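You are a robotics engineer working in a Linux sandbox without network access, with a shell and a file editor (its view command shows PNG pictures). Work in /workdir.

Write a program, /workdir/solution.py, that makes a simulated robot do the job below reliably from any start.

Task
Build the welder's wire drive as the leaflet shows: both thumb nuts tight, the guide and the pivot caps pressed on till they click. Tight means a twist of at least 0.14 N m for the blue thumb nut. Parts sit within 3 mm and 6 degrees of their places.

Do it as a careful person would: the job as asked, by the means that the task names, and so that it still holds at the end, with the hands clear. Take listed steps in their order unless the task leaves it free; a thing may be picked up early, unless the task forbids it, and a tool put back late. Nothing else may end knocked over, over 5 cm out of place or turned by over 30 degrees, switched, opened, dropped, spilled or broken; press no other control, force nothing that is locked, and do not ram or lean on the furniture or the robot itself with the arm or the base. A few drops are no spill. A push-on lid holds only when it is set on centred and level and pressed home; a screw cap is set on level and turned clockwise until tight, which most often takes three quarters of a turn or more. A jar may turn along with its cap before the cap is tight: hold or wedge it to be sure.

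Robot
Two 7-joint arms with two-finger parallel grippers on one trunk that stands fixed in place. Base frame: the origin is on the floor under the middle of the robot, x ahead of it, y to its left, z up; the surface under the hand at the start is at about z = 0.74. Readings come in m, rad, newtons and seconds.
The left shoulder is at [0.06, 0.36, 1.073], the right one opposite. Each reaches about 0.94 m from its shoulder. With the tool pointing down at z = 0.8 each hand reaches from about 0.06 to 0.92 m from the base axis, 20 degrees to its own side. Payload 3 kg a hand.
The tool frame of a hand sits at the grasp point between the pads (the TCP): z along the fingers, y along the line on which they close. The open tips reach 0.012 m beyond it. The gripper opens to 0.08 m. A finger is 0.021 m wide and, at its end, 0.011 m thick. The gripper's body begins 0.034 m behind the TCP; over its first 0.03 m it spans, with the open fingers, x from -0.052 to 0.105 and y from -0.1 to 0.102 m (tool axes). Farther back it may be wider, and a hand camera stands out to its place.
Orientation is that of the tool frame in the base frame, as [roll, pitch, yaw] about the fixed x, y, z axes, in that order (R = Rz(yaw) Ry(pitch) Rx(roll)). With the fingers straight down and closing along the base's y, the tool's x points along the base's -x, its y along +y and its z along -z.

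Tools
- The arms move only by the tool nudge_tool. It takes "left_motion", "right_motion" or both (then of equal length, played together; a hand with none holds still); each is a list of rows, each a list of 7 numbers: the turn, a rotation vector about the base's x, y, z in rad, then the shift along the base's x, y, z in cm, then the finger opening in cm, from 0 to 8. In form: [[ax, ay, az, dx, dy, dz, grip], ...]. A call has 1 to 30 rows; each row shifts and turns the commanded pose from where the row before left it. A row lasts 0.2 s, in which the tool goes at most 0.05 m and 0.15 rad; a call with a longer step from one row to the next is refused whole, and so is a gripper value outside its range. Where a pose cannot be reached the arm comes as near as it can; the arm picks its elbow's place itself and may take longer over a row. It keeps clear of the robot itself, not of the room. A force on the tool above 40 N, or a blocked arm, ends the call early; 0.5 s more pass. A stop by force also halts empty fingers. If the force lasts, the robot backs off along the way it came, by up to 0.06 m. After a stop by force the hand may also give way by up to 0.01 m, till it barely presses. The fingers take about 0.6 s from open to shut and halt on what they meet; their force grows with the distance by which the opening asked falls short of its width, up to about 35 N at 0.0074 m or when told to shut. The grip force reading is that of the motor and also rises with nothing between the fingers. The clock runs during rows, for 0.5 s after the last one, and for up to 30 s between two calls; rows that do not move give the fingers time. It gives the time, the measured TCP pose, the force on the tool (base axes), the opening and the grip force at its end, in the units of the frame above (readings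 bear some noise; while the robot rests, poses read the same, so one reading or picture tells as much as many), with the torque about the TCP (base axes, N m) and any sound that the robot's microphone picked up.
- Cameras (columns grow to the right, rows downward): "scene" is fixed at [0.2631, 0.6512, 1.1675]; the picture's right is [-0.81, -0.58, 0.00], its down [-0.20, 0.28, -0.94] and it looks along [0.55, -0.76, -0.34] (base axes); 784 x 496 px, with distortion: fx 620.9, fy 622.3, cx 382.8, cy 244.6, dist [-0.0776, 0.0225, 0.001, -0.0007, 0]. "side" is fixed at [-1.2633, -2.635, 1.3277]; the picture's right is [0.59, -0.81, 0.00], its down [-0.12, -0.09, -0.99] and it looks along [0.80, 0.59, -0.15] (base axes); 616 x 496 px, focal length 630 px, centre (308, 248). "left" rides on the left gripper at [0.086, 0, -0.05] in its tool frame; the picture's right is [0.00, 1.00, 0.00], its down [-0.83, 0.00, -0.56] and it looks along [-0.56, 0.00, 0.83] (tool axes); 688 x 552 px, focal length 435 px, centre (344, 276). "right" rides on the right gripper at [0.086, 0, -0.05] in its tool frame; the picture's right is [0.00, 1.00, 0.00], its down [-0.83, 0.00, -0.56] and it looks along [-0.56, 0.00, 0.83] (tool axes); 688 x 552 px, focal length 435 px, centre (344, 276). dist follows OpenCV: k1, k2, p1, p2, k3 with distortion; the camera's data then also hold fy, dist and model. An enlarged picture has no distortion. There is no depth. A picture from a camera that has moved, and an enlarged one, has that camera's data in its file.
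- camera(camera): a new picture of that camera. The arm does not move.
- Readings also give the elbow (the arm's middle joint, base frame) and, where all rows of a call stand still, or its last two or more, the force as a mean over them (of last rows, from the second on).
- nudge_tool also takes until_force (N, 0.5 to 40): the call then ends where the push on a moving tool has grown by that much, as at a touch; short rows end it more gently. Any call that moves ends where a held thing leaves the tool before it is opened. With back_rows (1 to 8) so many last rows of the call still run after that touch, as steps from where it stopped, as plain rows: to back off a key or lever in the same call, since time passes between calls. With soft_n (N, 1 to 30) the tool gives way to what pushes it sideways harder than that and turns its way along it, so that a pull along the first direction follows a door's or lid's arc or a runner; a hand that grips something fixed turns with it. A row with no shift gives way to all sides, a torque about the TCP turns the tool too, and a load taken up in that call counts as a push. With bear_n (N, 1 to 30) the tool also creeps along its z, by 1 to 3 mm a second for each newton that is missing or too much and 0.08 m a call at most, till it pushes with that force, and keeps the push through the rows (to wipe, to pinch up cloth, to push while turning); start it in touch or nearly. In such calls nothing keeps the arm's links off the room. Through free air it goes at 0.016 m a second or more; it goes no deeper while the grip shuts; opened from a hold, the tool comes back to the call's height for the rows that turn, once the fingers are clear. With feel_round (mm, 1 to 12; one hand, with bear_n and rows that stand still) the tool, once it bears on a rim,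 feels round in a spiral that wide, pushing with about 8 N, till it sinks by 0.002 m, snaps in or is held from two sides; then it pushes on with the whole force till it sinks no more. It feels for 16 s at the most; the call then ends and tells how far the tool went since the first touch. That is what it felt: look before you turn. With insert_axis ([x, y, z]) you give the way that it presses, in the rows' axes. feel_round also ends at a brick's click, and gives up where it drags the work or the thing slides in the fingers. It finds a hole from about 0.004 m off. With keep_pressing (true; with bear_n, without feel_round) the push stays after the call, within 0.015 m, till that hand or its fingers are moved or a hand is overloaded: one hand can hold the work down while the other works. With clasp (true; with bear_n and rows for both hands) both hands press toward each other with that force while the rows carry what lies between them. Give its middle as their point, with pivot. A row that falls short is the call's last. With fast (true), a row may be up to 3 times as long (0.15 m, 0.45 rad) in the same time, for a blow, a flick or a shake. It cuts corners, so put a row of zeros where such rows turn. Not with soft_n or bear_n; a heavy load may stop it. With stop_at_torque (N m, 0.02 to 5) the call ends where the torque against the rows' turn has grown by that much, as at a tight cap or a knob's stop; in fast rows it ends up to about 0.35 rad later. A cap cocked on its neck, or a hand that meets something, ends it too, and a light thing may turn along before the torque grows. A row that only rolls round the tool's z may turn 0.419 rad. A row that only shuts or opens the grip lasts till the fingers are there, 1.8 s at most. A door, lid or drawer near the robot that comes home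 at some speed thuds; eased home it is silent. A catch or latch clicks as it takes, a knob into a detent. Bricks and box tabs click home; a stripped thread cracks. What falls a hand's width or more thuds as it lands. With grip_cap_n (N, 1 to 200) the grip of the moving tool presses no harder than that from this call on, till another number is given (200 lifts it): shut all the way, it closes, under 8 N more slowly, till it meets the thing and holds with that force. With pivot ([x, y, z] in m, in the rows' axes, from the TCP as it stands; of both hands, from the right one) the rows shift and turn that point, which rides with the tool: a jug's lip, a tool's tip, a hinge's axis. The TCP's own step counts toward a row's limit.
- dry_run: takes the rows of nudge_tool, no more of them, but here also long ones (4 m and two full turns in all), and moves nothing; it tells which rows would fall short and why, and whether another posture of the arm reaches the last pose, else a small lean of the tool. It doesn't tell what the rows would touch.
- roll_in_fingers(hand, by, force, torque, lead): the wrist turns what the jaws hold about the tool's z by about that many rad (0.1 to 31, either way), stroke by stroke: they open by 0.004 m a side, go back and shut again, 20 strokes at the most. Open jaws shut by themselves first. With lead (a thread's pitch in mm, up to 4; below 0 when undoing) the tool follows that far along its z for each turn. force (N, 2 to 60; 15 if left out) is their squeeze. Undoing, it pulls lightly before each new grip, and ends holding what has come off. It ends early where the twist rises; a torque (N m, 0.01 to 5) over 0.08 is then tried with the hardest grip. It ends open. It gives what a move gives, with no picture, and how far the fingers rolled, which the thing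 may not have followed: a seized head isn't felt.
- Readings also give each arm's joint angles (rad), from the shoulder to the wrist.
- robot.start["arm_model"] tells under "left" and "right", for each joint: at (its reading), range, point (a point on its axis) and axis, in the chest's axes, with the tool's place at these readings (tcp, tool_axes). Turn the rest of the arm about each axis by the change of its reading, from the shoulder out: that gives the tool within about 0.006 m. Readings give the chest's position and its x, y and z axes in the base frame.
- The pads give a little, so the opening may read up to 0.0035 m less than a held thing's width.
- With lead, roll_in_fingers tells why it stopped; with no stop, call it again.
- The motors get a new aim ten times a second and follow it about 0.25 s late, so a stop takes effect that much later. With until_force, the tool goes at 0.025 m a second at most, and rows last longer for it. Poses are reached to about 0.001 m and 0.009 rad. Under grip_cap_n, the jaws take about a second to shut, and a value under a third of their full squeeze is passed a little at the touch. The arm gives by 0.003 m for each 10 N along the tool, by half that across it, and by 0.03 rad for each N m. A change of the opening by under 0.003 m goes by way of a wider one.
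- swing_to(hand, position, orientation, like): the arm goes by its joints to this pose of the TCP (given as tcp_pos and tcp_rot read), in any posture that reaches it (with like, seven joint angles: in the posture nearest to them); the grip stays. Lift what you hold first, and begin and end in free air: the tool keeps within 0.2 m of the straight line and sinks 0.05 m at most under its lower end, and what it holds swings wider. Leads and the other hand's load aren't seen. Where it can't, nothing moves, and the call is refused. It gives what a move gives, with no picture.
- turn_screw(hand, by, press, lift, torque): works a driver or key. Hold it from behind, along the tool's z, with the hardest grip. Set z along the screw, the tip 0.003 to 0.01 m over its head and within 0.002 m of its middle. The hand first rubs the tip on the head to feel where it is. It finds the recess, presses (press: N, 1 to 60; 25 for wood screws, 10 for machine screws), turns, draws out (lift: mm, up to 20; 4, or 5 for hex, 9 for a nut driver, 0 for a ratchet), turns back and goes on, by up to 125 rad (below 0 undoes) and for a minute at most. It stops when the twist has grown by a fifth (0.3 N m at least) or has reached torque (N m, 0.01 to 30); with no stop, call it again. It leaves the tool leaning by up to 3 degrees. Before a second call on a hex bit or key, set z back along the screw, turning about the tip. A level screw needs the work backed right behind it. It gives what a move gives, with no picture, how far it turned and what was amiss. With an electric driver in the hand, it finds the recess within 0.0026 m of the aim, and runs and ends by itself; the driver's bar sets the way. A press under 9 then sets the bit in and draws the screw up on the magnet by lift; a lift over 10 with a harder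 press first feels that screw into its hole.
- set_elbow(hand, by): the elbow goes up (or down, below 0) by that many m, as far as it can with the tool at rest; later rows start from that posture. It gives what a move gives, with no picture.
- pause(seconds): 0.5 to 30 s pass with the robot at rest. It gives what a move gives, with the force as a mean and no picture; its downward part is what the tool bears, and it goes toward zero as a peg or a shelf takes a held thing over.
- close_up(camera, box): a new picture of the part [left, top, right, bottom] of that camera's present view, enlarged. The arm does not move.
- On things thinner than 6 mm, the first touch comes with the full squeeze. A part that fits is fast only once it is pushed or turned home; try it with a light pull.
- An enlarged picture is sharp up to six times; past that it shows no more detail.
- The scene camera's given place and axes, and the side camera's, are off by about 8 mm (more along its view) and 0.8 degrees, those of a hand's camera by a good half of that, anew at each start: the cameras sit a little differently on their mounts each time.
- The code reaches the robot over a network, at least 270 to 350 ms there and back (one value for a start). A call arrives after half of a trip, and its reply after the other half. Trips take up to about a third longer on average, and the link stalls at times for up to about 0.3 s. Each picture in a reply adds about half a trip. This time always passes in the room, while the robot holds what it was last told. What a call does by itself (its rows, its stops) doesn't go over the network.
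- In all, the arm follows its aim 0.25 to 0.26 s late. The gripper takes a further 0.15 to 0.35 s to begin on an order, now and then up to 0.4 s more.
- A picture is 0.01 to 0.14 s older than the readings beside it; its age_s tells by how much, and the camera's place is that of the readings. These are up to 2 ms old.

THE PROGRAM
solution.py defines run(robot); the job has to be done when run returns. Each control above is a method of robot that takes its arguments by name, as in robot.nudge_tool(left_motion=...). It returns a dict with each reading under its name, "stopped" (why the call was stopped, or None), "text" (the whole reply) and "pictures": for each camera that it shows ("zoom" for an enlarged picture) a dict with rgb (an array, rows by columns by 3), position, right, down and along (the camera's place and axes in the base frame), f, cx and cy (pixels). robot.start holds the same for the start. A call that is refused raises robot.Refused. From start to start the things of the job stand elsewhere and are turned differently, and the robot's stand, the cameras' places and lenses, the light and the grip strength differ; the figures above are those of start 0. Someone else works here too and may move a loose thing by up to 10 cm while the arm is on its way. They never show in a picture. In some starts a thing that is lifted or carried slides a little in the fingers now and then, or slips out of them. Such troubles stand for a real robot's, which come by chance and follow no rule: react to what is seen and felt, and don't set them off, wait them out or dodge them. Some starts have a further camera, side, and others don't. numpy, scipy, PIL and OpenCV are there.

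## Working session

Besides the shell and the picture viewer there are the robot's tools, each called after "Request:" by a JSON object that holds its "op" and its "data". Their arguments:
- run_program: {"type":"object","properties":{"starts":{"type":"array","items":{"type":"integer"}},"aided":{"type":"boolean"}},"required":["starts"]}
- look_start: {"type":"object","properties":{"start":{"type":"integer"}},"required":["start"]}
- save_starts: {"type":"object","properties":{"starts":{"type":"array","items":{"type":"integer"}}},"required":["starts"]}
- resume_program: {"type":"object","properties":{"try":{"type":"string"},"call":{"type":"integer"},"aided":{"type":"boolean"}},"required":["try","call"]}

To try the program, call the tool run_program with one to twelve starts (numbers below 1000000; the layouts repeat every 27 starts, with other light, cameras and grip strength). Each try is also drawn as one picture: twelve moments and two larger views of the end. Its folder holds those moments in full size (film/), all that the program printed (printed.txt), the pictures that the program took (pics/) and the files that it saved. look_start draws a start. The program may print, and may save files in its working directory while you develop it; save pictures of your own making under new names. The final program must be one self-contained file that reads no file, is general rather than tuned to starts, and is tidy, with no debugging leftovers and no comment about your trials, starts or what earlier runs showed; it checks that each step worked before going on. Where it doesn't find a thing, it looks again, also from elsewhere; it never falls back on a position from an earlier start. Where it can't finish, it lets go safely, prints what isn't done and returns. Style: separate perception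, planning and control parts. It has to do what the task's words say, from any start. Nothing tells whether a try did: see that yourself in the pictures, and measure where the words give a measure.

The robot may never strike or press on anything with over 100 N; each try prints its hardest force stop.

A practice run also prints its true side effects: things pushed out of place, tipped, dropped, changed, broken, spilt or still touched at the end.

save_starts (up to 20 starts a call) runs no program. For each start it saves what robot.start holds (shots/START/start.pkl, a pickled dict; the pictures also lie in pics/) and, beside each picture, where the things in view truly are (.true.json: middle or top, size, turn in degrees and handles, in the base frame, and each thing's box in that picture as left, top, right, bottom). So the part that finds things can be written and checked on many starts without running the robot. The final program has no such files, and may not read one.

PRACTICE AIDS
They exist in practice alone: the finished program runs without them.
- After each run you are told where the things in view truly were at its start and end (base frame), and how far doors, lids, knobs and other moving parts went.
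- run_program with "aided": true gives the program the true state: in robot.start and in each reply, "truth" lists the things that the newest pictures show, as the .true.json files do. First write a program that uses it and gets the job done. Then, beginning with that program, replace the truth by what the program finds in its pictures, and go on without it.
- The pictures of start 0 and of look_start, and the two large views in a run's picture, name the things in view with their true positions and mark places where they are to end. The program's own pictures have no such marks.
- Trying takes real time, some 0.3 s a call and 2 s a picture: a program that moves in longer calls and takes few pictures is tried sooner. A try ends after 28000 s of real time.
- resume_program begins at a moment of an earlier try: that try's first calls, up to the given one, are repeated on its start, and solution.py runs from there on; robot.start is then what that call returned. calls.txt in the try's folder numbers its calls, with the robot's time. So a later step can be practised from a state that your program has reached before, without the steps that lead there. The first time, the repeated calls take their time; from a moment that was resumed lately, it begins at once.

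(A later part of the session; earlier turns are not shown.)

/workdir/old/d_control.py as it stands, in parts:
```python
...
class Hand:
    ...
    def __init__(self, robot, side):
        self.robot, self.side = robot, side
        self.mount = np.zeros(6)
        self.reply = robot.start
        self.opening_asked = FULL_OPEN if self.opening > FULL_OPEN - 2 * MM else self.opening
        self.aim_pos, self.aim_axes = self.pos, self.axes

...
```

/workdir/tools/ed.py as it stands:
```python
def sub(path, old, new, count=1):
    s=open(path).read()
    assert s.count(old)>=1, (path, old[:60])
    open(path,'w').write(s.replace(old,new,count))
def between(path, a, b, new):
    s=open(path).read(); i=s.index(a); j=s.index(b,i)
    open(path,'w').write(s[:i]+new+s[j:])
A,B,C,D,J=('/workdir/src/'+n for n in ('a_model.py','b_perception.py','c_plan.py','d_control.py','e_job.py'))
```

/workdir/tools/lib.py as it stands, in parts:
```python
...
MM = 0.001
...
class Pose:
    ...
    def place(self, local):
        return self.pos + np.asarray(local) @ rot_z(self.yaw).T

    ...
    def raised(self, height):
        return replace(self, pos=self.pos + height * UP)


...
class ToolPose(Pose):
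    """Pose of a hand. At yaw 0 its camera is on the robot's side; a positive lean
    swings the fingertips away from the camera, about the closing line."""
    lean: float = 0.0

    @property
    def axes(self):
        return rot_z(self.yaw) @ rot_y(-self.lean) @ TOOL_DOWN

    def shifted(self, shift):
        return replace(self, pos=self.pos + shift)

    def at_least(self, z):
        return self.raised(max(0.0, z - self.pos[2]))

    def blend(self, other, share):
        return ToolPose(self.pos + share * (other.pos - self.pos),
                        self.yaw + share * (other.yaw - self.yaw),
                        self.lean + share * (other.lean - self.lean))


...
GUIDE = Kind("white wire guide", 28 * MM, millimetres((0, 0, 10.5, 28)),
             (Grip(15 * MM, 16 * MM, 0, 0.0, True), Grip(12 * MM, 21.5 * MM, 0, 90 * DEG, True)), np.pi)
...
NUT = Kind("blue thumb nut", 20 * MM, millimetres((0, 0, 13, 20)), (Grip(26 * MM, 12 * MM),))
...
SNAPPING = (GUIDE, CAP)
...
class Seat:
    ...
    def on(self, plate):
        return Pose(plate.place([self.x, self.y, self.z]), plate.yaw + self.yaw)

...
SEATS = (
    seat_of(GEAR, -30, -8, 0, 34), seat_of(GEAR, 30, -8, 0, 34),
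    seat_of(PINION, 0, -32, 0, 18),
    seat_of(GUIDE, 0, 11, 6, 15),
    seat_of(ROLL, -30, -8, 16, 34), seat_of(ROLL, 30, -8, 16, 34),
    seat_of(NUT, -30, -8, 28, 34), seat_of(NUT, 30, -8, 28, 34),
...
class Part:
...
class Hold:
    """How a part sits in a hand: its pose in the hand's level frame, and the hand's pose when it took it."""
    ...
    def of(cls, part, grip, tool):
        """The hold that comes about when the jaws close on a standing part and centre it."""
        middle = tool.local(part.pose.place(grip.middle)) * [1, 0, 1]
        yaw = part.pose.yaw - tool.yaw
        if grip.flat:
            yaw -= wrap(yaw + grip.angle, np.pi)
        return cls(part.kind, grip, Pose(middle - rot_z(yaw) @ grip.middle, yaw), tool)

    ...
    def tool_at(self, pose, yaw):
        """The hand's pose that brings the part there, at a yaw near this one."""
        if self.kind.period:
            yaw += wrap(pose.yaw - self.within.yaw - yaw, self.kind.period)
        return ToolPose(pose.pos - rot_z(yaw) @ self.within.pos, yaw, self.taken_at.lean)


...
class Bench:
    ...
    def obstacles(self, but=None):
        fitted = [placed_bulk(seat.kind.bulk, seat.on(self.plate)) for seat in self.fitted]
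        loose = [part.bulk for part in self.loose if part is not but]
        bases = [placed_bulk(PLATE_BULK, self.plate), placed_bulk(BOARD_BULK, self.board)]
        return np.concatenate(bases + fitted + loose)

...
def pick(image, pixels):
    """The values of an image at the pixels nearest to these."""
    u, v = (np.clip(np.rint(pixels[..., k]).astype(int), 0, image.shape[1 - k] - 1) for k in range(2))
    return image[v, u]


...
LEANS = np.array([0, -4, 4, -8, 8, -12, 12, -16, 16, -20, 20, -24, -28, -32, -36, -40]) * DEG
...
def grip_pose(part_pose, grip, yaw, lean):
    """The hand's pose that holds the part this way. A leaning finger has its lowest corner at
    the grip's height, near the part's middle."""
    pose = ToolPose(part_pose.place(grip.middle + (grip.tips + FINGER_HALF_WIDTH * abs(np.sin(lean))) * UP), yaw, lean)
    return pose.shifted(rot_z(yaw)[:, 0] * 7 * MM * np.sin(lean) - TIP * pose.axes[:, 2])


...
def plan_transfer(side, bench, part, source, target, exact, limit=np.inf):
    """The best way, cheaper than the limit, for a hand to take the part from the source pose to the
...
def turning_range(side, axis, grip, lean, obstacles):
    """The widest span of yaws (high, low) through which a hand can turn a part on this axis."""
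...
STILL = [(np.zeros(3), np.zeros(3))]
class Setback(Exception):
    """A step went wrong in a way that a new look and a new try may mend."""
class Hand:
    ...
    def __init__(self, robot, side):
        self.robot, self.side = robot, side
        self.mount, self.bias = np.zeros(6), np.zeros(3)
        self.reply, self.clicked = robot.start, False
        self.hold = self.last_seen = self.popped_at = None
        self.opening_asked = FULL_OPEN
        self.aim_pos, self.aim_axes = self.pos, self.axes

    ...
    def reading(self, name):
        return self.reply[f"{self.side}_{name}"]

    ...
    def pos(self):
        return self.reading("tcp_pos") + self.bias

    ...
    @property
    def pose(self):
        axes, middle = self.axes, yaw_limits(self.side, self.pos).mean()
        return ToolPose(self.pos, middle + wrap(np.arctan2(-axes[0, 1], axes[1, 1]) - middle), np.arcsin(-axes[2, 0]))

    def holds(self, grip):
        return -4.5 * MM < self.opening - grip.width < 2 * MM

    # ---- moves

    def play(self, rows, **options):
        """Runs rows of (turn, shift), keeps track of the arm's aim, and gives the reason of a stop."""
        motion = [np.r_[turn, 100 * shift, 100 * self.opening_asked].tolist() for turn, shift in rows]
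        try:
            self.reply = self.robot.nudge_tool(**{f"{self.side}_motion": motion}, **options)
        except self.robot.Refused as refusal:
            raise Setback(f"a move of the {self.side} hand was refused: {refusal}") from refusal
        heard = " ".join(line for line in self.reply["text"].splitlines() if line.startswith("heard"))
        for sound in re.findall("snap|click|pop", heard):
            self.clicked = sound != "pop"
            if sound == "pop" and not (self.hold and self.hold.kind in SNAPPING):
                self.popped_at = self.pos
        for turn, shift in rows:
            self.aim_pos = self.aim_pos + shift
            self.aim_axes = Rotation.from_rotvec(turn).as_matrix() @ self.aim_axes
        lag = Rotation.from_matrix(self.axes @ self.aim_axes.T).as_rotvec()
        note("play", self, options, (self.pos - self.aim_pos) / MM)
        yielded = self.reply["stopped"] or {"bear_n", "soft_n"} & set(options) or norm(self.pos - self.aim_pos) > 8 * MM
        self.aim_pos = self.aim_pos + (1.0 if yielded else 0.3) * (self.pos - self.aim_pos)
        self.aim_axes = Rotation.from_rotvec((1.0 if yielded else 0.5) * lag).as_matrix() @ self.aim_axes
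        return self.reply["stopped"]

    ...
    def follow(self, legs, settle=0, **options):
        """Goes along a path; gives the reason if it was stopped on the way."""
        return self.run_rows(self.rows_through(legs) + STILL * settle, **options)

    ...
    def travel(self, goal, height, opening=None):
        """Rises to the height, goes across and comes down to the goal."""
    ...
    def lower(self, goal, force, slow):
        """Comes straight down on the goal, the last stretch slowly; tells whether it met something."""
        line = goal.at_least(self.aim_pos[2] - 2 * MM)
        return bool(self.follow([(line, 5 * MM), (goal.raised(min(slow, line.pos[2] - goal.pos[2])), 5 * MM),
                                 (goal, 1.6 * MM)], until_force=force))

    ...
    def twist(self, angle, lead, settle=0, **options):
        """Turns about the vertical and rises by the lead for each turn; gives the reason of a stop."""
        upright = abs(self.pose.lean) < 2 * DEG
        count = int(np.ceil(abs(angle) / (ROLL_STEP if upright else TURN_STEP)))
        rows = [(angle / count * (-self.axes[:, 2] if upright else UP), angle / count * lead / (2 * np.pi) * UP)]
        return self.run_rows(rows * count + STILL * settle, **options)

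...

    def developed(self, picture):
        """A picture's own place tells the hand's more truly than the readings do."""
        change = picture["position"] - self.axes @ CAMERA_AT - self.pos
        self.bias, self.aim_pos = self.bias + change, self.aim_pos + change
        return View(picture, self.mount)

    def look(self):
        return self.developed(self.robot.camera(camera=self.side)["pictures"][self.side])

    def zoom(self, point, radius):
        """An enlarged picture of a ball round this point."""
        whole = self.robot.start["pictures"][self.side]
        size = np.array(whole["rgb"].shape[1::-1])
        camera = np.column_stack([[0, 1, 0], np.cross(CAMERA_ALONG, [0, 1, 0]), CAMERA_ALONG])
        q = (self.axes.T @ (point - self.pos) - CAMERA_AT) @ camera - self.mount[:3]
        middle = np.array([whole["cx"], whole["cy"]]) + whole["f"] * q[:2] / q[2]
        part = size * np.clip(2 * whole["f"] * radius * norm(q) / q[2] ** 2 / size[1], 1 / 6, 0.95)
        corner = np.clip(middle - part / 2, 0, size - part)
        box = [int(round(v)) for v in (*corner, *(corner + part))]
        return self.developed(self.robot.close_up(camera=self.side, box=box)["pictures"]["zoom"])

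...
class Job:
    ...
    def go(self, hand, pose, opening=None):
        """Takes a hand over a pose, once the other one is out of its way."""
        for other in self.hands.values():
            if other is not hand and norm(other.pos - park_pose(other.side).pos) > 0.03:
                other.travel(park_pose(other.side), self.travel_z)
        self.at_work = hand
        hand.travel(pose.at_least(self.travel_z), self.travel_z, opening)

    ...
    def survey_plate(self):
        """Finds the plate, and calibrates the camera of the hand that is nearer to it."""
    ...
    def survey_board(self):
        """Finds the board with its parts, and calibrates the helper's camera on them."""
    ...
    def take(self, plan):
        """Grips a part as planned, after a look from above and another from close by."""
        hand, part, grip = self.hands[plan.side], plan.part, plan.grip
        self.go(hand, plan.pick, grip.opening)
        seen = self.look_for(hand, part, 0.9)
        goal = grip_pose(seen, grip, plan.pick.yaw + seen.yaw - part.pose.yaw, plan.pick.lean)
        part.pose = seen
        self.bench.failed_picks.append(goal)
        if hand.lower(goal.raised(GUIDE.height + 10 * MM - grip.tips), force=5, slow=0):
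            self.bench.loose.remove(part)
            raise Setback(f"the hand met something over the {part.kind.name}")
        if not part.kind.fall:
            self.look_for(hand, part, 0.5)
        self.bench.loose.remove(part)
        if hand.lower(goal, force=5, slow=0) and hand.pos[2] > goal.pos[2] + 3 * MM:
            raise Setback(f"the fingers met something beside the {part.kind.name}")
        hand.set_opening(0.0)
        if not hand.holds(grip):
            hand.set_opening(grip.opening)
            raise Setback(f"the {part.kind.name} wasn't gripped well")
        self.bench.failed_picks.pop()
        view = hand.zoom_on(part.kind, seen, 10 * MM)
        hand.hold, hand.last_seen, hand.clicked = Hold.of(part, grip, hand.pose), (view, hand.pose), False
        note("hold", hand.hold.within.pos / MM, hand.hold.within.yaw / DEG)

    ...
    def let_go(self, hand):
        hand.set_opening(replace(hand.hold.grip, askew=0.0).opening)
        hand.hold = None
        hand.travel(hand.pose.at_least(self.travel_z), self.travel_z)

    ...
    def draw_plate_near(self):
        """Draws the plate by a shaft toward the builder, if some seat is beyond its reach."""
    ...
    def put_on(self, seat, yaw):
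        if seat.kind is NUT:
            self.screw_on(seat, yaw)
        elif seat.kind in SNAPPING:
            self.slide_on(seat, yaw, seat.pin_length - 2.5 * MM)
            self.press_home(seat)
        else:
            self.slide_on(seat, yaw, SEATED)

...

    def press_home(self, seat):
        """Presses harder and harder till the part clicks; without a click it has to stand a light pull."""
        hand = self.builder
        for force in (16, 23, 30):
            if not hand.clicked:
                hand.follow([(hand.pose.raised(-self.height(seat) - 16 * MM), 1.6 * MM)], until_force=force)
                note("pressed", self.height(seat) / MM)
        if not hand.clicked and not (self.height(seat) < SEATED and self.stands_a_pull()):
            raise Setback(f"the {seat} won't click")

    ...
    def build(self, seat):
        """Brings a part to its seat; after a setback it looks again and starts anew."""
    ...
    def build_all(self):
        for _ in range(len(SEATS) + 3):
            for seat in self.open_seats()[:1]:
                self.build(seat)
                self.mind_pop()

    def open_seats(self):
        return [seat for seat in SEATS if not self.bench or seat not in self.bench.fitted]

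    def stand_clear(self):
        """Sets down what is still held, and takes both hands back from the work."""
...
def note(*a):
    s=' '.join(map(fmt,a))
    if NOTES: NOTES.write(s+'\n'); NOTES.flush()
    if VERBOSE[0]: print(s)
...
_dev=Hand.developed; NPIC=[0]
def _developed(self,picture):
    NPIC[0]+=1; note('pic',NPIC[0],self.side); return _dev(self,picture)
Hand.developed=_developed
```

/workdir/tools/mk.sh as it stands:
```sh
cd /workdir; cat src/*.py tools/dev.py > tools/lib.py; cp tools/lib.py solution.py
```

Request:
{"op": "run_program", "data": {"starts": [324,150,321]}}

```text
start 324: the program ran to its end; ended at 905 s after 549 calls; force stops 0; side effects: none; picture: runs/030_start324/film.png
truly, at the start (base frame, m): drive plate middle [0.759, 0.191, 0.787], turned 15.0 degrees; brass pinion middle [0.714, -0.11, 0.77], turned 173.0 degrees; black roll gear middle [0.768, -0.007, 0.768], turned 96.0 degrees; silver feed roll middle [0.69, -0.179, 0.766], turned -110.0 degrees; red pressure arm middle [0.906, -0.103, 0.773], turned 160.0 degrees; black roll gear middle [0.848, -0.035, 0.768], turned 145.0 degrees; silver feed roll middle [0.756, -0.202, 0.766], turned -110.0 degrees; red pressure arm middle [0.88, -0.187, 0.773], turned -110.0 degrees; blue thumb nut middle [0.753, -0.072, 0.77], turned -114.0 degrees; yellow pivot cap middle [0.791, -0.17, 0.767], turned 147.0 degrees; blue thumb nut middle [0.83, -0.138, 0.77], turned -110.0 degrees; yellow pivot cap middle [0.839, -0.235, 0.767], turned -74.0 degrees; white wire guide middle [0.803, -0.088, 0.774], turned 19.0 degrees
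truly, at the end (base frame, m): drive plate middle [0.757, 0.192, 0.787], turned 15.0 degrees; brass pinion middle [0.714, -0.11, 0.77], turned 173.0 degrees; black roll gear middle [0.768, -0.007, 0.768], turned 96.0 degrees; silver feed roll middle [0.69, -0.179, 0.766], turned -110.0 degrees; red pressure arm middle [0.906, -0.103, 0.773], turned 160.0 degrees; black roll gear middle [0.848, -0.035, 0.768], turned 145.0 degrees; silver feed roll middle [0.756, -0.202, 0.766], turned -110.0 degrees; red pressure arm middle [0.88, -0.187, 0.773], turned -110.0 degrees; blue thumb nut middle [0.753, -0.072, 0.77], turned -114.0 degrees; yellow pivot cap middle [0.791, -0.17, 0.767], turned 147.0 degrees; blue thumb nut middle [0.83, -0.138, 0.77], turned -110.0 degrees; yellow pivot cap middle [0.839, -0.235, 0.767], turned -74.0 degrees; white wire guide middle [0.762, 0.174, 0.806], turned 15.0 degrees; drive parts board middle [0.805, -0.124, 0.75], turned -110.0 degrees; drive leaflet middle [1.115, 0.069, 0.873], turned -96.0 degrees
 -1.0] h -0.2 dz 1.3 OPEN[] pull ('pop', [0.8, -1.0, -3.2, 0.0])
25 variant 1 first True clicked True F [-0.3, -0.6, -0.4] h 0.1 dz 0.0 OPEN[] pull ('pop', [0.1, -3.1, -5.8, -6.5, -0.6])
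26 variant 2 first True clicked True F [-3.2, 0.8, 5.4] h 0.1 dz -2.9 OPEN[] pull ('pop', [-0.1, -2.0, -4.0, -6.9, -0.3])
27 variant 0 first True clicked True F [1.2, 1.5, -1.2] h 0.0 dz 0.8 OPEN[] pull ('pop', [-2.2, -3.0, -0.1])
28 variant 1 first True clicked True F [0.7, 1.3, 0.5] h 0.3 dz -0.1 OPEN[] pull ('pop', [1.2, -2.1, -3.1, -3.5, -0.7])
29 variant 2 first False clicked True F [-3.1, 2.7, 1.8] h 0.0 dz 0.1 OPEN[] pull ('pop', [0.6, -1.1, -3.4, -0.1])
30 variant 0 first False clicked True F [0.1, 0.6, 1.2] h 0.1 dz 0.1 OPEN[] pull ('pop', [1.2, -1.4, -4.0, -4.0, -7.3, 0.3])
31 variant 1 first True clicked True F [-0.5, 1.0, -0.1] h 0.1 dz -0.1 OPEN[] pull ('pop', [0.5, -0.9, -3.3, -2.9, 0.2])
32 variant 2 first False clicked True F [-2.6, 1.9, 1.1] h 0.4 dz -0.3 OPEN[] pull ('pop', [-0.7, -2.6, -5.5, -6.2, -0.4])
33 variant 0 first True clicked True F [0.1, 1.1, 0.3] h 0.1 dz 1.1 OPEN[] pull ('pop', [0.2, -4.4, -6.8, 0.2])
34 variant 1 first True clicked True F [-1.4, 0.1, 0.8] h 0.1 dz -0.8 OPEN[] pull ('pop', [-1.8, -5.6, -5.3, 0.0])
35 variant 2 first True clicked True F [-4.0, 1.4, 5.2] h 0.0 dz -2.9 OPEN[] pull ('pop', [0.6, -2.1, -5.8, -5.6, -8.3, -1.0])
36 variant 0 first True clicked True F [-0.5, 0.5, -0.1] h 0.1 dz 0.0 OPEN[] pull ('pop', [0.4, -2.9, -4.4, -5.0, -8.6, 0.1])
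37 variant 1 first False clicked True F [-4.3, 3.6, -0.8] h 0.1 dz 0.1 OPEN[] pull ('pop', [-0.1, -2.2, -1.9, -5.1, -1.2])
38 variant 2 first False clicked True F [-0.2, 0.1, -0.7] h 0.3 dz -0.9 OPEN[] pull ('pop', [0.3, -0.1, -1.8, -3.3, -5.2, -4.7, -0.9])
39 variant 0 first True clicked True F [-0.2, 1.0, -0.8] h -0.1 dz 1.1 OPEN[] pull ('pop', [0.6, -1.7, -5.1, -7.4, -8.9, 0.1])
40 variant 1 first True clicked True F [-0.5, 0.3, 0.4] h 0.0 dz 0.0 OPEN[] pull ('pop', [0.1, -3.6, -4.7, -1.1])
41 variant 2 first False clicked True F [-2.9, 2.3, 2.2] h 0.3 dz -0.2 OPEN[] pull ('pop', [0.9, -2.3, -5.5, -8.1, -0.1])
42 variant 0 first False clicked True F [-4.8, 2.4, 3.0] h -0.2 dz 0.0 OPEN[] pull ('pop', [-0.6, -0.2, -1.6, -0.2])
43 variant 1 first False clicked True F [-4.5, 2.9, 1.8] h -0.1 dz 0.0 OPEN[] pull ('pop', [-0.1, 0.0, -1.0, -1.5, -3.4, -5.5, -0.1])
44 variant 2 first False clicked True F [-2.9, 3.9, 0.6] h 0.0 dz 0.0 OPEN[] pull ('pop', [1.0, 0.2, -2.8, -2.5, -4.7, -0.6])

start 150: the program ran to its end; ended at 942 s after 558 calls; force stops 0; side effects: none; picture: runs/030_start150/film.png
truly, at the start (base frame, m): drive plate middle [0.738, 0.274, 0.787], turned -20.0 degrees; brass pinion middle [0.644, -0.161, 0.77], turned -120.0 degrees; black roll gear middle [0.648, -0.072, 0.768], turned -64.0 degrees; silver feed roll middle [0.641, -0.222, 0.766], turned -29.0 degrees; red pressure arm middle [0.848, -0.126, 0.773], turned 51.0 degrees; black roll gear middle [0.743, -0.088, 0.768], turned -94.0 degrees; silver feed roll middle [0.711, -0.247, 0.766], turned -141.0 degrees; red pressure arm middle [0.832, -0.213, 0.773], turned -94.0 degrees; blue thumb nut middle [0.734, -0.157, 0.77], turned -115.0 degrees; yellow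 pivot cap middle [0.767, -0.271, 0.767], turned 162.0 degrees; blue thumb nut middle [0.782, -0.187, 0.77], turned 164.0 degrees; yellow pivot cap middle [0.642, -0.269, 0.767], turned 75.0 degrees; white wire guide middle [0.792, -0.131, 0.774], turned -94.0 degrees; drive parts board middle [0.743, -0.173, 0.75], turned -94.0 degrees
truly, at the end (base frame, m): drive plate middle [0.735, 0.276, 0.787], turned -20.0 degrees; brass pinion middle [0.644, -0.161, 0.77], turned -120.0 degrees; black roll gear middle [0.648, -0.072, 0.768], turned -64.0 degrees; silver feed roll middle [0.641, -0.222, 0.766], turned -29.0 degrees; red pressure arm middle [0.848, -0.126, 0.773], turned 51.0 degrees; black roll gear middle [0.743, -0.088, 0.768], turned -94.0 degrees; silver feed roll middle [0.711, -0.247, 0.766], turned -141.0 degrees; red pressure arm middle [0.832, -0.213, 0.773], turned -94.0 degrees; blue thumb nut middle [0.734, -0.157, 0.77], turned -115.0 degrees; yellow pivot cap middle [0.767, -0.271, 0.767], turned 162.0 degrees; blue thumb nut middle [0.782, -0.187, 0.77], turned 164.0 degrees; yellow pivot cap middle [0.642, -0.269, 0.767], turned 75.0 degrees; white wire guide middle [0.729, 0.258, 0.806], turned 160.0 degrees; drive leaflet middle [1.022, 0.023, 0.873], turned -86.0 degrees; drive parts board middle [0.743, -0.173, 0.75], turned -94.0 degrees
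0 first True clicked True F [1.0, -0.4, 0.2] h 0.0 dz 1.4 OPEN[] pull ('pop', [0.3, 0.8, -2.0, -4.3, -5.4, -1.3])
25 variant 1 first False clicked True F [-2.6, -0.6, 0.7] h -0.2 dz -0.1 OPEN[] pull ('pop', [-1.0, -1.8, -5.0, -3.8, -6.8, 0.5])
26 variant 2 first False clicked True F [1.1, -0.4, -0.1] h 0.1 dz -1.1 OPEN[] pull ('pop', [-1.5, -3.5, -5.1, 0.5])
27 variant 0 first True clicked True F [0.5, -0.4, 0.3] h -0.1 dz 0.9 OPEN[] pull ('pop', [-2.4, -5.0, -6.2, 0.3])
28 variant 1 first True clicked True F [-2.6, -1.5, 0.4] h 0.0 dz 0.3 OPEN[] pull ('pop', [0.5, -2.8, -5.8, -5.5, 0.1])
29 variant 2 first True clicked True F [-3.6, 0.8, 5.6] h 0.1 dz -3.1 OPEN[] pull ('pop', [-2.6, -2.8, -5.7, 0.2])
30 variant 0 first True clicked True F [0.5, 0.1, 1.0] h 0.1 dz 0.0 OPEN[] pull ('pop', [0.3, 0.0, -2.0, -3.8, -5.7, -5.5, 0.8])
31 variant 1 first True clicked True F [0.9, -0.1, -0.1] h 0.0 dz 1.3 OPEN[] pull ('pop', [-1.8, -6.3, 0.4])
32 variant 2 first True clicked True F [-2.9, -0.3, 4.8] h -0.2 dz -3.1 OPEN[] pull ('pop', [-0.6, -2.4, -3.4, -5.0, 0.9])
33 variant 0 first True clicked True F [1.7, -0.6, -3.0] h 0.1 dz 0.9 OPEN[] pull ('pop', [-0.1, -2.2, -6.6, -6.2, -9.7, 0.1])
34 variant 1 first True clicked True F [-0.2, -0.6, -0.6] h 0.1 dz -0.1 OPEN[] pull ('pop', [-2.9, -0.3])
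35 variant 2 first True clicked True F [-4.1, -0.3, 3.1] h 0.0 dz -3.2 OPEN[] pull ('pop', [0.0, -0.2, -0.1, -2.6, -5.1, -5.2, 0.8])
36 variant 0 first True clicked True F [-0.7, -0.2, -2.0] h 0.0 dz 1.0 OPEN[pop] pull ('pop', [-1.4, -0.3])
37 variant 1 first True clicked True F [1.5, 0.4, -1.6] h 0.0 dz 0.0 OPEN[] pull ('', [0.4, -0.5, -0.6, -0.7, -0.2])
38 variant 2 first True clicked True F [-3.4, 0.6, 5.9] h 0.1 dz -2.3 OPEN[] pull ('pop', [-2.2, -3.9, -6.6, -0.9])
39 variant 0 first False clicked True F [-4.5, -1.1, 1.6] h 0.0 dz 0.0 OPEN[] pull ('pop', [-0.5, -1.9, -5.3, -0.2])
40 variant 1 first True clicked True F [-3.7, -0.5, 0.5] h 0.0 dz 0.0 OPEN[] pull ('pop', [0.4, 0.6, -3.1, -3.7, -2.6])
41 variant 2 first True clicked True F [-1.5, 1.1, 6.3] h 0.2 dz -2.1 OPEN[] pull ('pop', [-1.8, -4.1, -4.2, -0.1])
42 variant 0 first False clicked True F [-0.6, 1.2, 0.8] h -0.1 dz -0.1 OPEN[] pull ('pop', [0.9, -3.1, -5.2, -6.6, -8.7, 0.5])
43 variant 1 first True clicked True F [-0.9, 0.1, -0.8] h 0.0 dz 0.0 OPEN[] pull ('pop', [0.0, 0.0, -1.0, -3.8, -4.0, 0.7])
44 variant 2 first True clicked True F [-3.7, 1.5, 5.9] h 0.1 dz -3.0 OPEN[] pull ('pop', [0.1, -2.5, -4.6, -0.2])

start 321: the program ran to its end; ended at 863 s after 520 calls; force stops 0; side effects: none; picture: runs/030_start321/film.png
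truly, at the start (base frame, m): drive plate middle [0.684, 0.312, 0.787], turned -116.0 degrees; brass pinion middle [0.625, -0.097, 0.77], turned -81.0 degrees; black roll gear middle [0.6, -0.014, 0.768], turned 76.0 degrees; silver feed roll middle [0.638, -0.181, 0.766], turned -81.0 degrees; red pressure arm middle [0.793, 0.011, 0.773], turned -81.0 degrees; black roll gear middle [0.696, 0.005, 0.768], turned -81.0 degrees; silver feed roll middle [0.708, -0.171, 0.766], turned -81.0 degrees; red pressure arm middle [0.81, -0.098, 0.773], turned -81.0 degrees; blue thumb nut middle [0.685, -0.088, 0.77], turned -81.0 degrees; yellow pivot cap middle [0.819, -0.17, 0.767], turned -54.0 degrees; blue thumb nut middle [0.742, -0.079, 0.77], turned -81.0 degrees; yellow pivot cap middle [0.77, -0.171, 0.767], turned -81.0 degrees; white wire guide middle [0.753, -0.027, 0.774], turned -81.0 degrees; drive parts board middle [0.714, -0.079, 0.75], turned -81.0 degrees
truly, at the end (base frame, m): drive plate middle [0.684, 0.312, 0.787], turned -116.0 degrees; brass pinion middle [0.625, -0.097, 0.77], turned -81.0 degrees; black roll gear middle [0.6, -0.014, 0.768], turned 76.0 degrees; silver feed roll middle [0.638, -0.181, 0.766], turned -81.0 degrees; red pressure arm middle [0.793, 0.011, 0.773], turned -81.0 degrees; black roll gear middle [0.696, 0.005, 0.768], turned -81.0 degrees; silver feed roll middle [0.708, -0.171, 0.766], turned -81.0 degrees; red pressure arm middle [0.81, -0.098, 0.773], turned -81.0 degrees; blue thumb nut middle [0.685, -0.088, 0.77], turned -81.0 degrees; yellow pivot cap middle [0.819, -0.17, 0.767], turned -54.0 degrees; blue thumb nut middle [0.742, -0.079, 0.77], turned -81.0 degrees; yellow pivot cap middle [0.77,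 -0.171, 0.767], turned -81.0 degrees; white wire guide middle [0.668, 0.32, 0.806], turned -116.0 degrees; drive leaflet middle [1.019, 0.127, 0.873], turned -86.0 degrees; drive parts board middle [0.714, -0.079, 0.75], turned -81.0 degrees
pop', [-1.4, 0.3])
25 variant 1 first True clicked True F [1.1, -0.2, 0.4] h 0.0 dz 0.5 OPEN[] pull ('pop', [-2.5, -4.2, -5.7, -1.4])
26 variant 2 first True clicked True F [-3.5, -0.5, 4.9] h 0.3 dz -2.2 OPEN[] pull ('pop', [0.0, -2.5, -2.2, -4.8, 1.5])
27 variant 0 first True clicked True F [-0.7, 2.1, -1.4] h 0.1 dz 0.6 OPEN[] pull ('pop', [-0.1, -2.5, -5.1, -7.0, -0.3])
28 variant 1 first False clicked True F [-0.1, -0.8, 0.0] h -0.4 dz 0.2 OPEN[pop] pull ('pop', [-0.7, -1.7, -4.3, -1.0])
   at regrip snap
29 variant 2 first False clicked True F [-2.5, -1.5, 0.5] h -0.3 dz -0.2 OPEN[] pull ('pop', [-2.5, -2.9, -1.5])
30 variant 0 first False clicked True F [1.0, 0.0, 0.7] h 0.2 dz -0.4 OPEN[] pull ('pop', [-1.0, -2.8, -2.9, -5.7, 1.3])
31 variant 1 first False clicked True F [-0.3, 0.8, 0.4] h 0.1 dz -0.1 OPEN[] pull ('pop', [-3.0, -1.9, -0.6])
32 variant 2 first True clicked True F [-4.0, 0.9, 5.1] h 0.0 dz -2.0 OPEN[pop] pull ('pop', [0.3, -0.4, -2.3, -5.0, 0.2])
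   at regrip snap
33 variant 0 first True clicked True F [-1.3, 1.0, -1.2] h 0.2 dz 0.8 OPEN[] pull ('pop', [-0.2, 0.0, -3.0, -2.9, -5.3, -7.9, -0.5])
34 variant 1 first True clicked True F [-1.1, -0.9, -0.1] h 0.1 dz -0.2 OPEN[] pull ('pop', [0.1, -2.7, -2.7, -6.0, -0.3])
35 variant 2 first True clicked True F [-5.5, 0.0, 5.8] h 0.2 dz -3.3 OPEN[] pull ('pop', [1.5, -3.1, -6.6, -0.3])
36 variant 0 first True clicked True F [-1.6, 0.6, -0.3] h 0.1 dz 1.1 OPEN[] pull ('pop', [-0.7, -3.5, 0.2])
37 variant 1 first True clicked True F [-0.3, -0.7, -0.3] h 0.0 dz 0.9 OPEN[] pull ('pop', [-0.4, -1.1, -3.2, -5.3, -1.0])
38 variant 2 first False clicked True F [-0.9, -0.2, -0.1] h 0.0 dz 0.0 OPEN[] pull ('pop', [0.8, -0.7, -1.9, -6.5, -6.5, -0.4])
39 variant 0 first False clicked True F [-6.0, 0.6, 2.6] h 0.1 dz 0.0 OPEN[] pull ('pop', [0.6, -2.3, -4.1, -5.0, -0.8])
   at regrip pop
40 variant 1 first False clicked True F [-3.8, 2.1, 1.5] h 0.0 dz 0.0 OPEN[] pull ('', [0.4, -0.7, 0.0, -0.6, -0.2])
41 variant 2 first False clicked True F [-2.7, 1.3, 0.6] h -0.1 dz 0.1 OPEN[] pull ('pop', [0.5, -0.1, -1.7, -3.7, -1.3])
42 variant 0 first False clicked True F [-3.4, 1.5, 0.2] h 0.0 dz 0.1 OPEN[] pull ('pop', [-0.5, -2.9, -2.5, -3.3, -7.4, -6.3, -1.2])
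43 variant 1 first False clicked True F [-6.3, 1.9, 2.2] h 0.3 dz 0.0 OPEN[] pull ('pop', [0.2, -0.3, -2.4, -3.0, -5.7, 0.1])
44 variant 2 first False clicked True F [-4.7, 3.5, 0.1] h -0.1 dz 0.0 OPEN[] pull ('pop', [-1.5, -2.2, -4.0, -3.8, -7.5, -0.2])
```

```bash
cd /workdir && python3 - <<'E'
import glob,re,collections
c=collections.Counter()
for f in glob.glob('runs/030_start*/printed.txt'):
    for l in open(f):
        m=re.match(r'(\d+) variant (\d) first (\w+) clicked (\w+) F (\[.*?\]) h (\S+) dz (\S+) OPEN\[(.*?)\]',l)
        if m:
            c[m[2],m[3],m[4],m[8]]+=1
            if m[8] or m[4]!='True': print(f[5:17],l.strip()[:110])
        elif l.strip(): print(f[5:17],l.strip()[:100])
for k in sorted(c): print(k,c[k])
E
```

```text
030_start324 at regrip pop
030_start150 36 variant 0 first True clicked True F [-0.7, -0.2, -2.0] h 0.0 dz 1.0 OPEN[pop] pull ('pop', [-1.4, -0.3])
030_start321 1 variant 1 first True clicked True F [-0.6, 0.0, -0.2] h 0.2 dz -0.1 OPEN[pop] pull ('pop', [-2.2, 0.8])
030_start321 9 variant 0 first True clicked True F [-1.0, 0.5, -0.3] h 0.0 dz 0.9 OPEN[pop] pull ('pop', [-0.4, -4.4, -4.3,
030_start321 28 variant 1 first False clicked True F [-0.1, -0.8, 0.0] h -0.4 dz 0.2 OPEN[pop] pull ('pop', [-0.7, -1.7, -4
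030_start321 at regrip snap
030_start321 32 variant 2 first True clicked True F [-4.0, 0.9, 5.1] h 0.0 dz -2.0 OPEN[pop] pull ('pop', [0.3, -0.4, -2.3,
030_start321 at regrip snap
030_start321 at regrip pop
('0', 'False', 'True', '') 15
('0', 'True', 'True', '') 28
('0', 'True', 'True', 'pop') 2
('1', 'False', 'True', '') 10
('1', 'False', 'True', 'pop') 1
('1', 'True', 'True', '') 33
('1', 'True', 'True', 'pop') 1
('2', 'False', 'True', '') 16
('2', 'True', 'True', '') 28
('2', 'True', 'True', 'pop') 1
```

```bash
cd /workdir && grep -oh "heard: [a-z, ]*" runs/0[23]*/notes.txt | sed 's/ stop.*//; s/ *$//' | sort | uniq -c | sort -rn | head -20; grep -n "clicked\|popped" src/*.py
python3 - <<'E'
import sys; sys.path.insert(0,'tools')
from ed import *
sub(D,'''        self.reply, self.clicked = robot.start, False
        self.hold = self.last_seen = self.popped_at = None
''','''        self.reply = robot.start
        self.hold = self.last_seen = self.last_sound = self.popped_at = None
''')
sub(D,'''    def holds(self, grip):
''','''    @property
    def clicked(self):
        return self.last_sound in ("snap", "click")

    def holds(self, grip):
''')
sub(D,'''            self.clicked = sound != "pop"
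''','''            self.last_sound = sound
''')
sub(J,'''        hand.hold, hand.last_seen, hand.clicked = Hold.of(part, grip, hand.pose), (view, hand.pose), False
''','''        hand.hold, hand.last_seen, hand.last_sound = Hold.of(part, grip, hand.pose), (view, hand.pose), None
''')
sub(J,'''            self.press_home(seat)
        else:
''','''            self.snap_in(seat)
        else:
''')
sub(J,'''    def press_home(self, seat):
''','''    def snap_in(self, seat):
        """Presses the held part home and opens the fingers. If it pops off as they open, they grip it again."""
        hand = self.builder
        for _ in range(5):
            self.press_home(seat)
            hand.set_opening(hand.hold.grip.opening)
            if hand.last_sound != "pop":
                return
            hand.set_opening(0.0)
        raise Setback(f"the {seat} won't stay on")

    def press_home(self, seat):
''')
E
sh tools/mk.sh
cat > tools/poptest.py <<'E'


def run(robot):
    import collections
    job = Job(robot); job.survey_plate(); job.survey_board()
    seat = SEATS[3]; bench = job.bench; hand = job.builder; rng = np.random.default_rng(1)
    job.build(seat)
    bench.fitted.remove(seat)
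    part = Part(GUIDE, seat.on(bench.plate)); bench.loose.append(part)
    plan = plan_transfer(hand.side, bench, part, part.pose, seat.on(bench.plate), True)
    job.take(plan); grip = hand.hold.grip; tally = collections.Counter()
    plain = hand.set_opening; state = dict(v=0, pops=0)
    def set_opening(opening, **o):
        if opening > 0 and state['v'] == 1:
            plain(0.0, grip_cap_n=6); hand.play(STILL * 3); note('eased'); plain(opening, grip_cap_n=6)
        else:
            plain(opening, grip_cap_n=200)
        state['pops'] += opening > 0 and hand.last_sound == 'pop'
    hand.set_opening = set_opening
    for cycle in range(90):
        hand.last_sound = None
        hand.follow([(hand.pose.raised(7 * MM), 2 * MM)]); latched = hand.last_sound == 'pop'
        tally['latched after', state['v'], bool(state['pops']), latched] += 1
        hand.last_sound = None
        if not hand.holds(grip): print('lost'); break
        target = seat.on(bench.plate); target.pos[:2] += rng.uniform(-0.6, 0.6, 2) * MM
        hand.lower(hand.hold.tool_at(target, plan.place.yaw).raised(-3 * MM), force=4, slow=12 * MM)
        state.update(v=cycle % 2, pops=0)
        try: job.snap_in(seat)
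        except Setback as s: print(cycle, 'setback', s); plain(grip.opening)
        tally['pops', state['v'], state['pops']] += 1
        hand.follow([(grip_pose(seat.on(bench.plate), grip, plan.place.yaw, plan.pick.lean), 2 * MM)], settle=1)
        hand.set_opening(0.0)
        if hand.last_sound == 'pop': tally['pop at regrip'] += 1
        hand.hold = Hold.of(Part(GUIDE, seat.on(bench.plate)), grip, hand.pose)
    job.let_go(hand)
    print(dict(tally))
E
cat tools/lib.py tools/poptest.py > solution.py
```

```text
    314 heard: snap
    141 heard: pop
src/d_control.py:20:        self.reply, self.clicked = robot.start, False
src/d_control.py:21:        self.hold = self.last_seen = self.popped_at = None
src/d_control.py:61:            self.clicked = sound != "pop"
src/d_control.py:63:                self.popped_at = self.pos
src/e_job.py:201:        hand.hold, hand.last_seen, hand.clicked = Hold.of(part, grip, hand.pose), (view, hand.pose), False
src/e_job.py:369:            return self.height(seat) < deep_enough or hand.clicked
src/e_job.py:405:            if not hand.clicked:
src/e_job.py:408:        if not hand.clicked and not (self.height(seat) < SEATED and self.stands_a_pull()):
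src/e_job.py:508:        if hand.popped_at is not None and snapped:
src/e_job.py:509:            seat = min(snapped, key=lambda seat: norm(seat.on(bench.plate).pos - hand.popped_at))
src/e_job.py:514:        hand.popped_at = None
```

Request:
{"op": "run_program", "data": {"starts": [324,150,321,322]}}

```text
start 324: the program ran to its end; ended at 1127 s after 653 calls; force stops 0; side effects: none; picture: runs/031_start324/film.png
truly, at the start (base frame, m): drive plate middle [0.759, 0.191, 0.787], turned 15.0 degrees; brass pinion middle [0.714, -0.11, 0.77], turned 173.0 degrees; black roll gear middle [0.768, -0.007, 0.768], turned 96.0 degrees; silver feed roll middle [0.69, -0.179, 0.766], turned -110.0 degrees; red pressure arm middle [0.906, -0.103, 0.773], turned 160.0 degrees; black roll gear middle [0.848, -0.035, 0.768], turned 145.0 degrees; silver feed roll middle [0.756, -0.202, 0.766], turned -110.0 degrees; red pressure arm middle [0.88, -0.187, 0.773], turned -110.0 degrees; blue thumb nut middle [0.753, -0.072, 0.77], turned -114.0 degrees; yellow pivot cap middle [0.791, -0.17, 0.767], turned 147.0 degrees; blue thumb nut middle [0.83, -0.138, 0.77], turned -110.0 degrees; yellow pivot cap middle [0.839, -0.235, 0.767], turned -74.0 degrees; white wire guide middle [0.803, -0.088, 0.774], turned 19.0 degrees
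truly, at the end (base frame, m): drive plate middle [0.756, 0.191, 0.787], turned 16.0 degrees; brass pinion middle [0.714, -0.11, 0.77], turned 173.0 degrees; black roll gear middle [0.768, -0.007, 0.768], turned 96.0 degrees; silver feed roll middle [0.69, -0.179, 0.766], turned -110.0 degrees; red pressure arm middle [0.906, -0.103, 0.773], turned 160.0 degrees; black roll gear middle [0.848, -0.035, 0.768], turned 145.0 degrees; silver feed roll middle [0.756, -0.202, 0.766], turned -110.0 degrees; red pressure arm middle [0.88, -0.187, 0.773], turned -110.0 degrees; blue thumb nut middle [0.753, -0.072, 0.77], turned -114.0 degrees; yellow pivot cap middle [0.791, -0.17, 0.767], turned 147.0 degrees; blue thumb nut middle [0.83, -0.138, 0.77], turned -110.0 degrees; yellow pivot cap middle [0.839, -0.235, 0.767], turned -74.0 degrees; white wire guide middle [0.76, 0.174, 0.806], turned 16.0 degrees; drive parts board middle [0.805, -0.124, 0.75], turned -110.0 degrees; drive leaflet middle [1.115, 0.069, 0.873], turned -96.0 degrees
{('latched after', 0, False, True): 44, ('pops', 0, 0): 44, ('pops', 1, 0): 39, ('latched after', 1, False, True): 38, 'pop at regrip': 1, ('latched after', 0, False, False): 1, ('pops', 1, 1): 6, ('latched after', 1, True, True): 6, ('pops', 0, 1): 1, ('latched after', 0, True, True): 1}

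start 150: the program ran to its end; ended at 1108 s after 651 calls; force stops 0; side effects: none; picture: runs/031_start150/film.png
truly, at the start (base frame, m): drive plate middle [0.738, 0.274, 0.787], turned -20.0 degrees; brass pinion middle [0.644, -0.161, 0.77], turned -120.0 degrees; black roll gear middle [0.648, -0.072, 0.768], turned -64.0 degrees; silver feed roll middle [0.641, -0.222, 0.766], turned -29.0 degrees; red pressure arm middle [0.848, -0.126, 0.773], turned 51.0 degrees; black roll gear middle [0.743, -0.088, 0.768], turned -94.0 degrees; silver feed roll middle [0.711, -0.247, 0.766], turned -141.0 degrees; red pressure arm middle [0.832, -0.213, 0.773], turned -94.0 degrees; blue thumb nut middle [0.734, -0.157, 0.77], turned -115.0 degrees; yellow pivot cap middle [0.767, -0.271, 0.767], turned 162.0 degrees; blue thumb nut middle [0.782, -0.187, 0.77], turned 164.0 degrees; yellow pivot cap middle [0.642, -0.269, 0.767], turned 75.0 degrees; white wire guide middle [0.792, -0.131, 0.774], turned -94.0 degrees; drive parts board middle [0.743, -0.173, 0.75], turned -94.0 degrees
truly, at the end (base frame, m): drive plate middle [0.733, 0.276, 0.787], turned -20.0 degrees; brass pinion middle [0.644, -0.161, 0.77], turned -120.0 degrees; black roll gear middle [0.648, -0.072, 0.768], turned -64.0 degrees; silver feed roll middle [0.641, -0.222, 0.766], turned -29.0 degrees; red pressure arm middle [0.848, -0.126, 0.773], turned 51.0 degrees; black roll gear middle [0.743, -0.088, 0.768], turned -94.0 degrees; silver feed roll middle [0.711, -0.247, 0.766], turned -141.0 degrees; red pressure arm middle [0.832, -0.213, 0.773], turned -94.0 degrees; blue thumb nut middle [0.734, -0.157, 0.77], turned -115.0 degrees; yellow pivot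 cap middle [0.767, -0.271, 0.767], turned 162.0 degrees; blue thumb nut middle [0.782, -0.187, 0.77], turned 164.0 degrees; yellow pivot cap middle [0.642, -0.269, 0.767], turned 75.0 degrees; white wire guide middle [0.726, 0.259, 0.806], turned 160.0 degrees; drive leaflet middle [1.022, 0.023, 0.873], turned -86.0 degrees; drive parts board middle [0.743, -0.173, 0.75], turned -94.0 degrees
{('latched after', 0, False, True): 42, ('pops', 0, 0): 42, ('pops', 1, 0): 38, ('latched after', 1, False, True): 36, ('pops', 1, 1): 7, ('latched after', 1, True, True): 7, 'pop at regrip': 2, ('latched after', 1, False, False): 1, ('latched after', 0, False, False): 1, ('pops', 0, 1): 3, ('latched after', 0, True, True): 3}

start 321: the program ran to its end; ended at 1122 s after 648 calls; force stops 0; side effects: none; picture: runs/031_start321/film.png
truly, at the start (base frame, m): drive plate middle [0.684, 0.312, 0.787], turned -116.0 degrees; brass pinion middle [0.625, -0.097, 0.77], turned -81.0 degrees; black roll gear middle [0.6, -0.014, 0.768], turned 76.0 degrees; silver feed roll middle [0.638, -0.181, 0.766], turned -81.0 degrees; red pressure arm middle [0.793, 0.011, 0.773], turned -81.0 degrees; black roll gear middle [0.696, 0.005, 0.768], turned -81.0 degrees; silver feed roll middle [0.708, -0.171, 0.766], turned -81.0 degrees; red pressure arm middle [0.81, -0.098, 0.773], turned -81.0 degrees; blue thumb nut middle [0.685, -0.088, 0.77], turned -81.0 degrees; yellow pivot cap middle [0.819, -0.17, 0.767], turned -54.0 degrees; blue thumb nut middle [0.742, -0.079, 0.77], turned -81.0 degrees; yellow pivot cap middle [0.77, -0.171, 0.767], turned -81.0 degrees; white wire guide middle [0.753, -0.027, 0.774], turned -81.0 degrees; drive parts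 board middle [0.714, -0.079, 0.75], turned -81.0 degrees
truly, at the end (base frame, m): drive plate middle [0.683, 0.311, 0.787], turned -116.0 degrees; brass pinion middle [0.625, -0.097, 0.77], turned -81.0 degrees; black roll gear middle [0.6, -0.014, 0.768], turned 76.0 degrees; silver feed roll middle [0.638, -0.181, 0.766], turned -81.0 degrees; red pressure arm middle [0.793, 0.011, 0.773], turned -81.0 degrees; black roll gear middle [0.696, 0.005, 0.768], turned -81.0 degrees; silver feed roll middle [0.708, -0.171, 0.766], turned -81.0 degrees; red pressure arm middle [0.81, -0.098, 0.773], turned -81.0 degrees; blue thumb nut middle [0.685, -0.088, 0.77], turned -81.0 degrees; yellow pivot cap middle [0.819, -0.17, 0.767], turned -54.0 degrees; blue thumb nut middle [0.742, -0.079, 0.77], turned -81.0 degrees; yellow pivot cap middle [0.77, -0.171, 0.767], turned -81.0 degrees; white wire guide middle [0.667, 0.319, 0.806], turned -116.0 degrees; drive leaflet middle [1.019, 0.127, 0.873], turned -86.0 degrees; drive parts board middle [0.714, -0.079, 0.75], turned -81.0 degrees
{('latched after', 0, False, True): 39, ('pops', 0, 0): 41, ('pops', 1, 0): 43, ('latched after', 1, False, True): 41, ('pops', 0, 1): 4, ('latched after', 0, True, True): 4, ('pops', 1, 1): 2, ('latched after', 1, True, True): 2, 'pop at regrip': 4, ('latched after', 0, False, False): 3, ('latched after', 1, False, False): 1}

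start 322: the program ran to its end; ended at 1116 s after 657 calls; force stops 0; side effects: none; picture: runs/031_start322/film.png
truly, at the start (base frame, m): drive plate middle [0.76, 0.223, 0.787], turned 35.0 degrees; brass pinion middle [0.658, -0.059, 0.77], turned 6.0 degrees; black roll gear middle [0.68, 0.002, 0.768], turned -90.0 degrees; silver feed roll middle [0.674, -0.173, 0.766], turned -90.0 degrees; red pressure arm middle [0.857, -0.008, 0.773], turned -90.0 degrees; black roll gear middle [0.76, 0.002, 0.768], turned -90.0 degrees; silver feed roll middle [0.744, -0.173, 0.766], turned -90.0 degrees; red pressure arm middle [0.856, -0.118, 0.773], turned -90.0 degrees; blue thumb nut middle [0.735, -0.088, 0.77], turned -90.0 degrees; yellow pivot cap middle [0.811, -0.18, 0.767], turned 2.0 degrees; blue thumb nut middle [0.793, -0.089, 0.77], turned -90.0 degrees; yellow pivot cap middle [0.817, 0.028, 0.767], turned 116.0 degrees; white wire guide middle [0.77, -0.13, 0.774], turned -39.0 degrees; drive parts board middle [0.765, -0.083, 0.75], turned -90.0 degrees
truly, at the end (base frame, m): drive plate middle [0.759, 0.222, 0.787], turned 35.0 degrees; brass pinion middle [0.658, -0.059, 0.77], turned 6.0 degrees; black roll gear middle [0.68, 0.002, 0.768], turned -90.0 degrees; silver feed roll middle [0.674, -0.173, 0.766], turned -90.0 degrees; red pressure arm middle [0.857, -0.008, 0.773], turned -90.0 degrees; black roll gear middle [0.76, 0.002, 0.768], turned -90.0 degrees; silver feed roll middle [0.744, -0.173, 0.766], turned -90.0 degrees; red pressure arm middle [0.856, -0.118, 0.773], turned -90.0 degrees; blue thumb nut middle [0.735, -0.088, 0.77], turned -90.0 degrees; yellow pivot cap middle [0.811, -0.18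, 0.767], turned 2.0 degrees; blue thumb nut middle [0.793, -0.089, 0.77], turned -90.0 degrees; yellow pivot cap middle [0.817, 0.028, 0.767], turned 116.0 degrees; white wire guide middle [0.769, 0.207, 0.806], turned 36.0 degrees; drive parts board middle [0.765, -0.083, 0.75], turned -90.0 degrees; drive leaflet middle [1.073, 0.087, 0.873], turned -85.0 degrees
{('latched after', 0, False, True): 43, ('pops', 0, 0): 43, ('pops', 1, 0): 42, ('latched after', 1, False, True): 41, ('pops', 1, 1): 3, ('latched after', 1, True, True): 3, 'pop at regrip': 1, ('latched after', 0, False, False): 1, ('pops', 0, 1): 2, ('latched after', 0, True, True): 2}
```

```bash
cd /workdir && python3 - <<'E'
import sys; sys.path.insert(0,'tools')
from ed import *
sub(D,'''        heard = " ".join(line for line in self.reply["text"].splitlines() if line.startswith("heard"))
        for sound in re.findall("snap|click|pop", heard):
            self.last_sound = sound
            if sound == "pop" and not (self.hold and self.hold.kind in SNAPPING):
                self.popped_at = self.pos
''','''        self.listen(self.reply)
''')
sub(D,'''    # ---- moves
''','''    def listen(self, reply):
        """Notes the last sound of a catch, and where the hand was when a part that it doesn't hold popped off."""
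        heard = " ".join(line for line in reply["text"].splitlines() if line.startswith("heard"))
        for sound in re.findall("snap|click|pop", heard):
            self.last_sound = sound
            if sound == "pop" and not (self.hold and self.hold.kind in SNAPPING):
                self.popped_at = self.pos

    # ---- moves
''')
sub(D,'''    def developed(self, picture):
        """A picture's own place tells the hand's more truly than the readings do."""
''','''    def developed(self, reply, name):
        """The view in a reply. The camera's place in it also corrects the readings of the hand's place."""
        self.listen(reply)
        picture = reply["pictures"][name]
''')
sub(D,'''self.developed(self.robot.camera(camera=self.side)["pictures"][self.side])''','''self.developed(self.robot.camera(camera=self.side), self.side)''')
sub(D,'''self.developed(self.robot.close_up(camera=self.side, box=box)["pictures"]["zoom"])''','''self.developed(self.robot.close_up(camera=self.side, box=box), "zoom")''')
sub(J,'''        hand = self.builder
        return hand.follow([(hand.pose.raised(5 * MM), 0.3 * MM)], until_force=3) and hand.holds(hand.hold.grip)
''','''        hand = self.builder
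        hand.last_sound = None
        held_back = hand.follow([(hand.pose.raised(5 * MM), 0.3 * MM)], until_force=3)
        return held_back and hand.holds(hand.hold.grip) and hand.last_sound != "pop"
''')
sub('/workdir/tools/dev.py','''def _developed(self,picture):
    NPIC[0]+=1; note('pic',NPIC[0],self.side); return _dev(self,picture)''','''def _developed(self,reply,name):
    NPIC[0]+=1; note('pic',NPIC[0],self.side,*[l for l in reply['text'].splitlines() if l.startswith('heard')]); return _dev(self,reply,name)''')
E
sh tools/mk.sh; python3 tools/final.py
cat > tools/endtest.py <<'E'


def run(robot):
    job = Job(robot); job.survey_plate(); job.survey_board(); job.draw_plate_near(); job.build_all(); job.stand_clear()
    print('open', [str(s) for s in job.open_seats()])
    bench = job.bench; hand = job.builder
    for seat in SEATS[6:8]:
        axis = seat.on(bench.plate); grip = NUT.grips[0]
        bench.fitted.remove(seat); obstacles = bench.obstacles(); bench.fitted.append(seat)
        for lean in LEANS:
            high, low = turning_range(hand.side, axis, grip, lean, obstacles)
            if high - low > 0.9: break
        pose = grip_pose(axis, grip, low + 0.2, lean)
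        job.go(hand, pose, grip.opening); hand.lower(pose, force=5, slow=0); hand.set_opening(0.0)
        ts = []
        for k in range(20):
            hand.twist(0.025, 0.0, settle=2); ts.append(-hand.reading('moment')[2])
        print('undo torque', np.round(ts, 2).tolist())
        hand.set_opening(grip.opening); hand.travel(hand.pose.at_least(job.travel_z), job.travel_z)
E
cat tools/lib.py tools/endtest.py > solution.py
```

```text
unused anywhere: ['run']
1940 lines; over 120 columns: []
```

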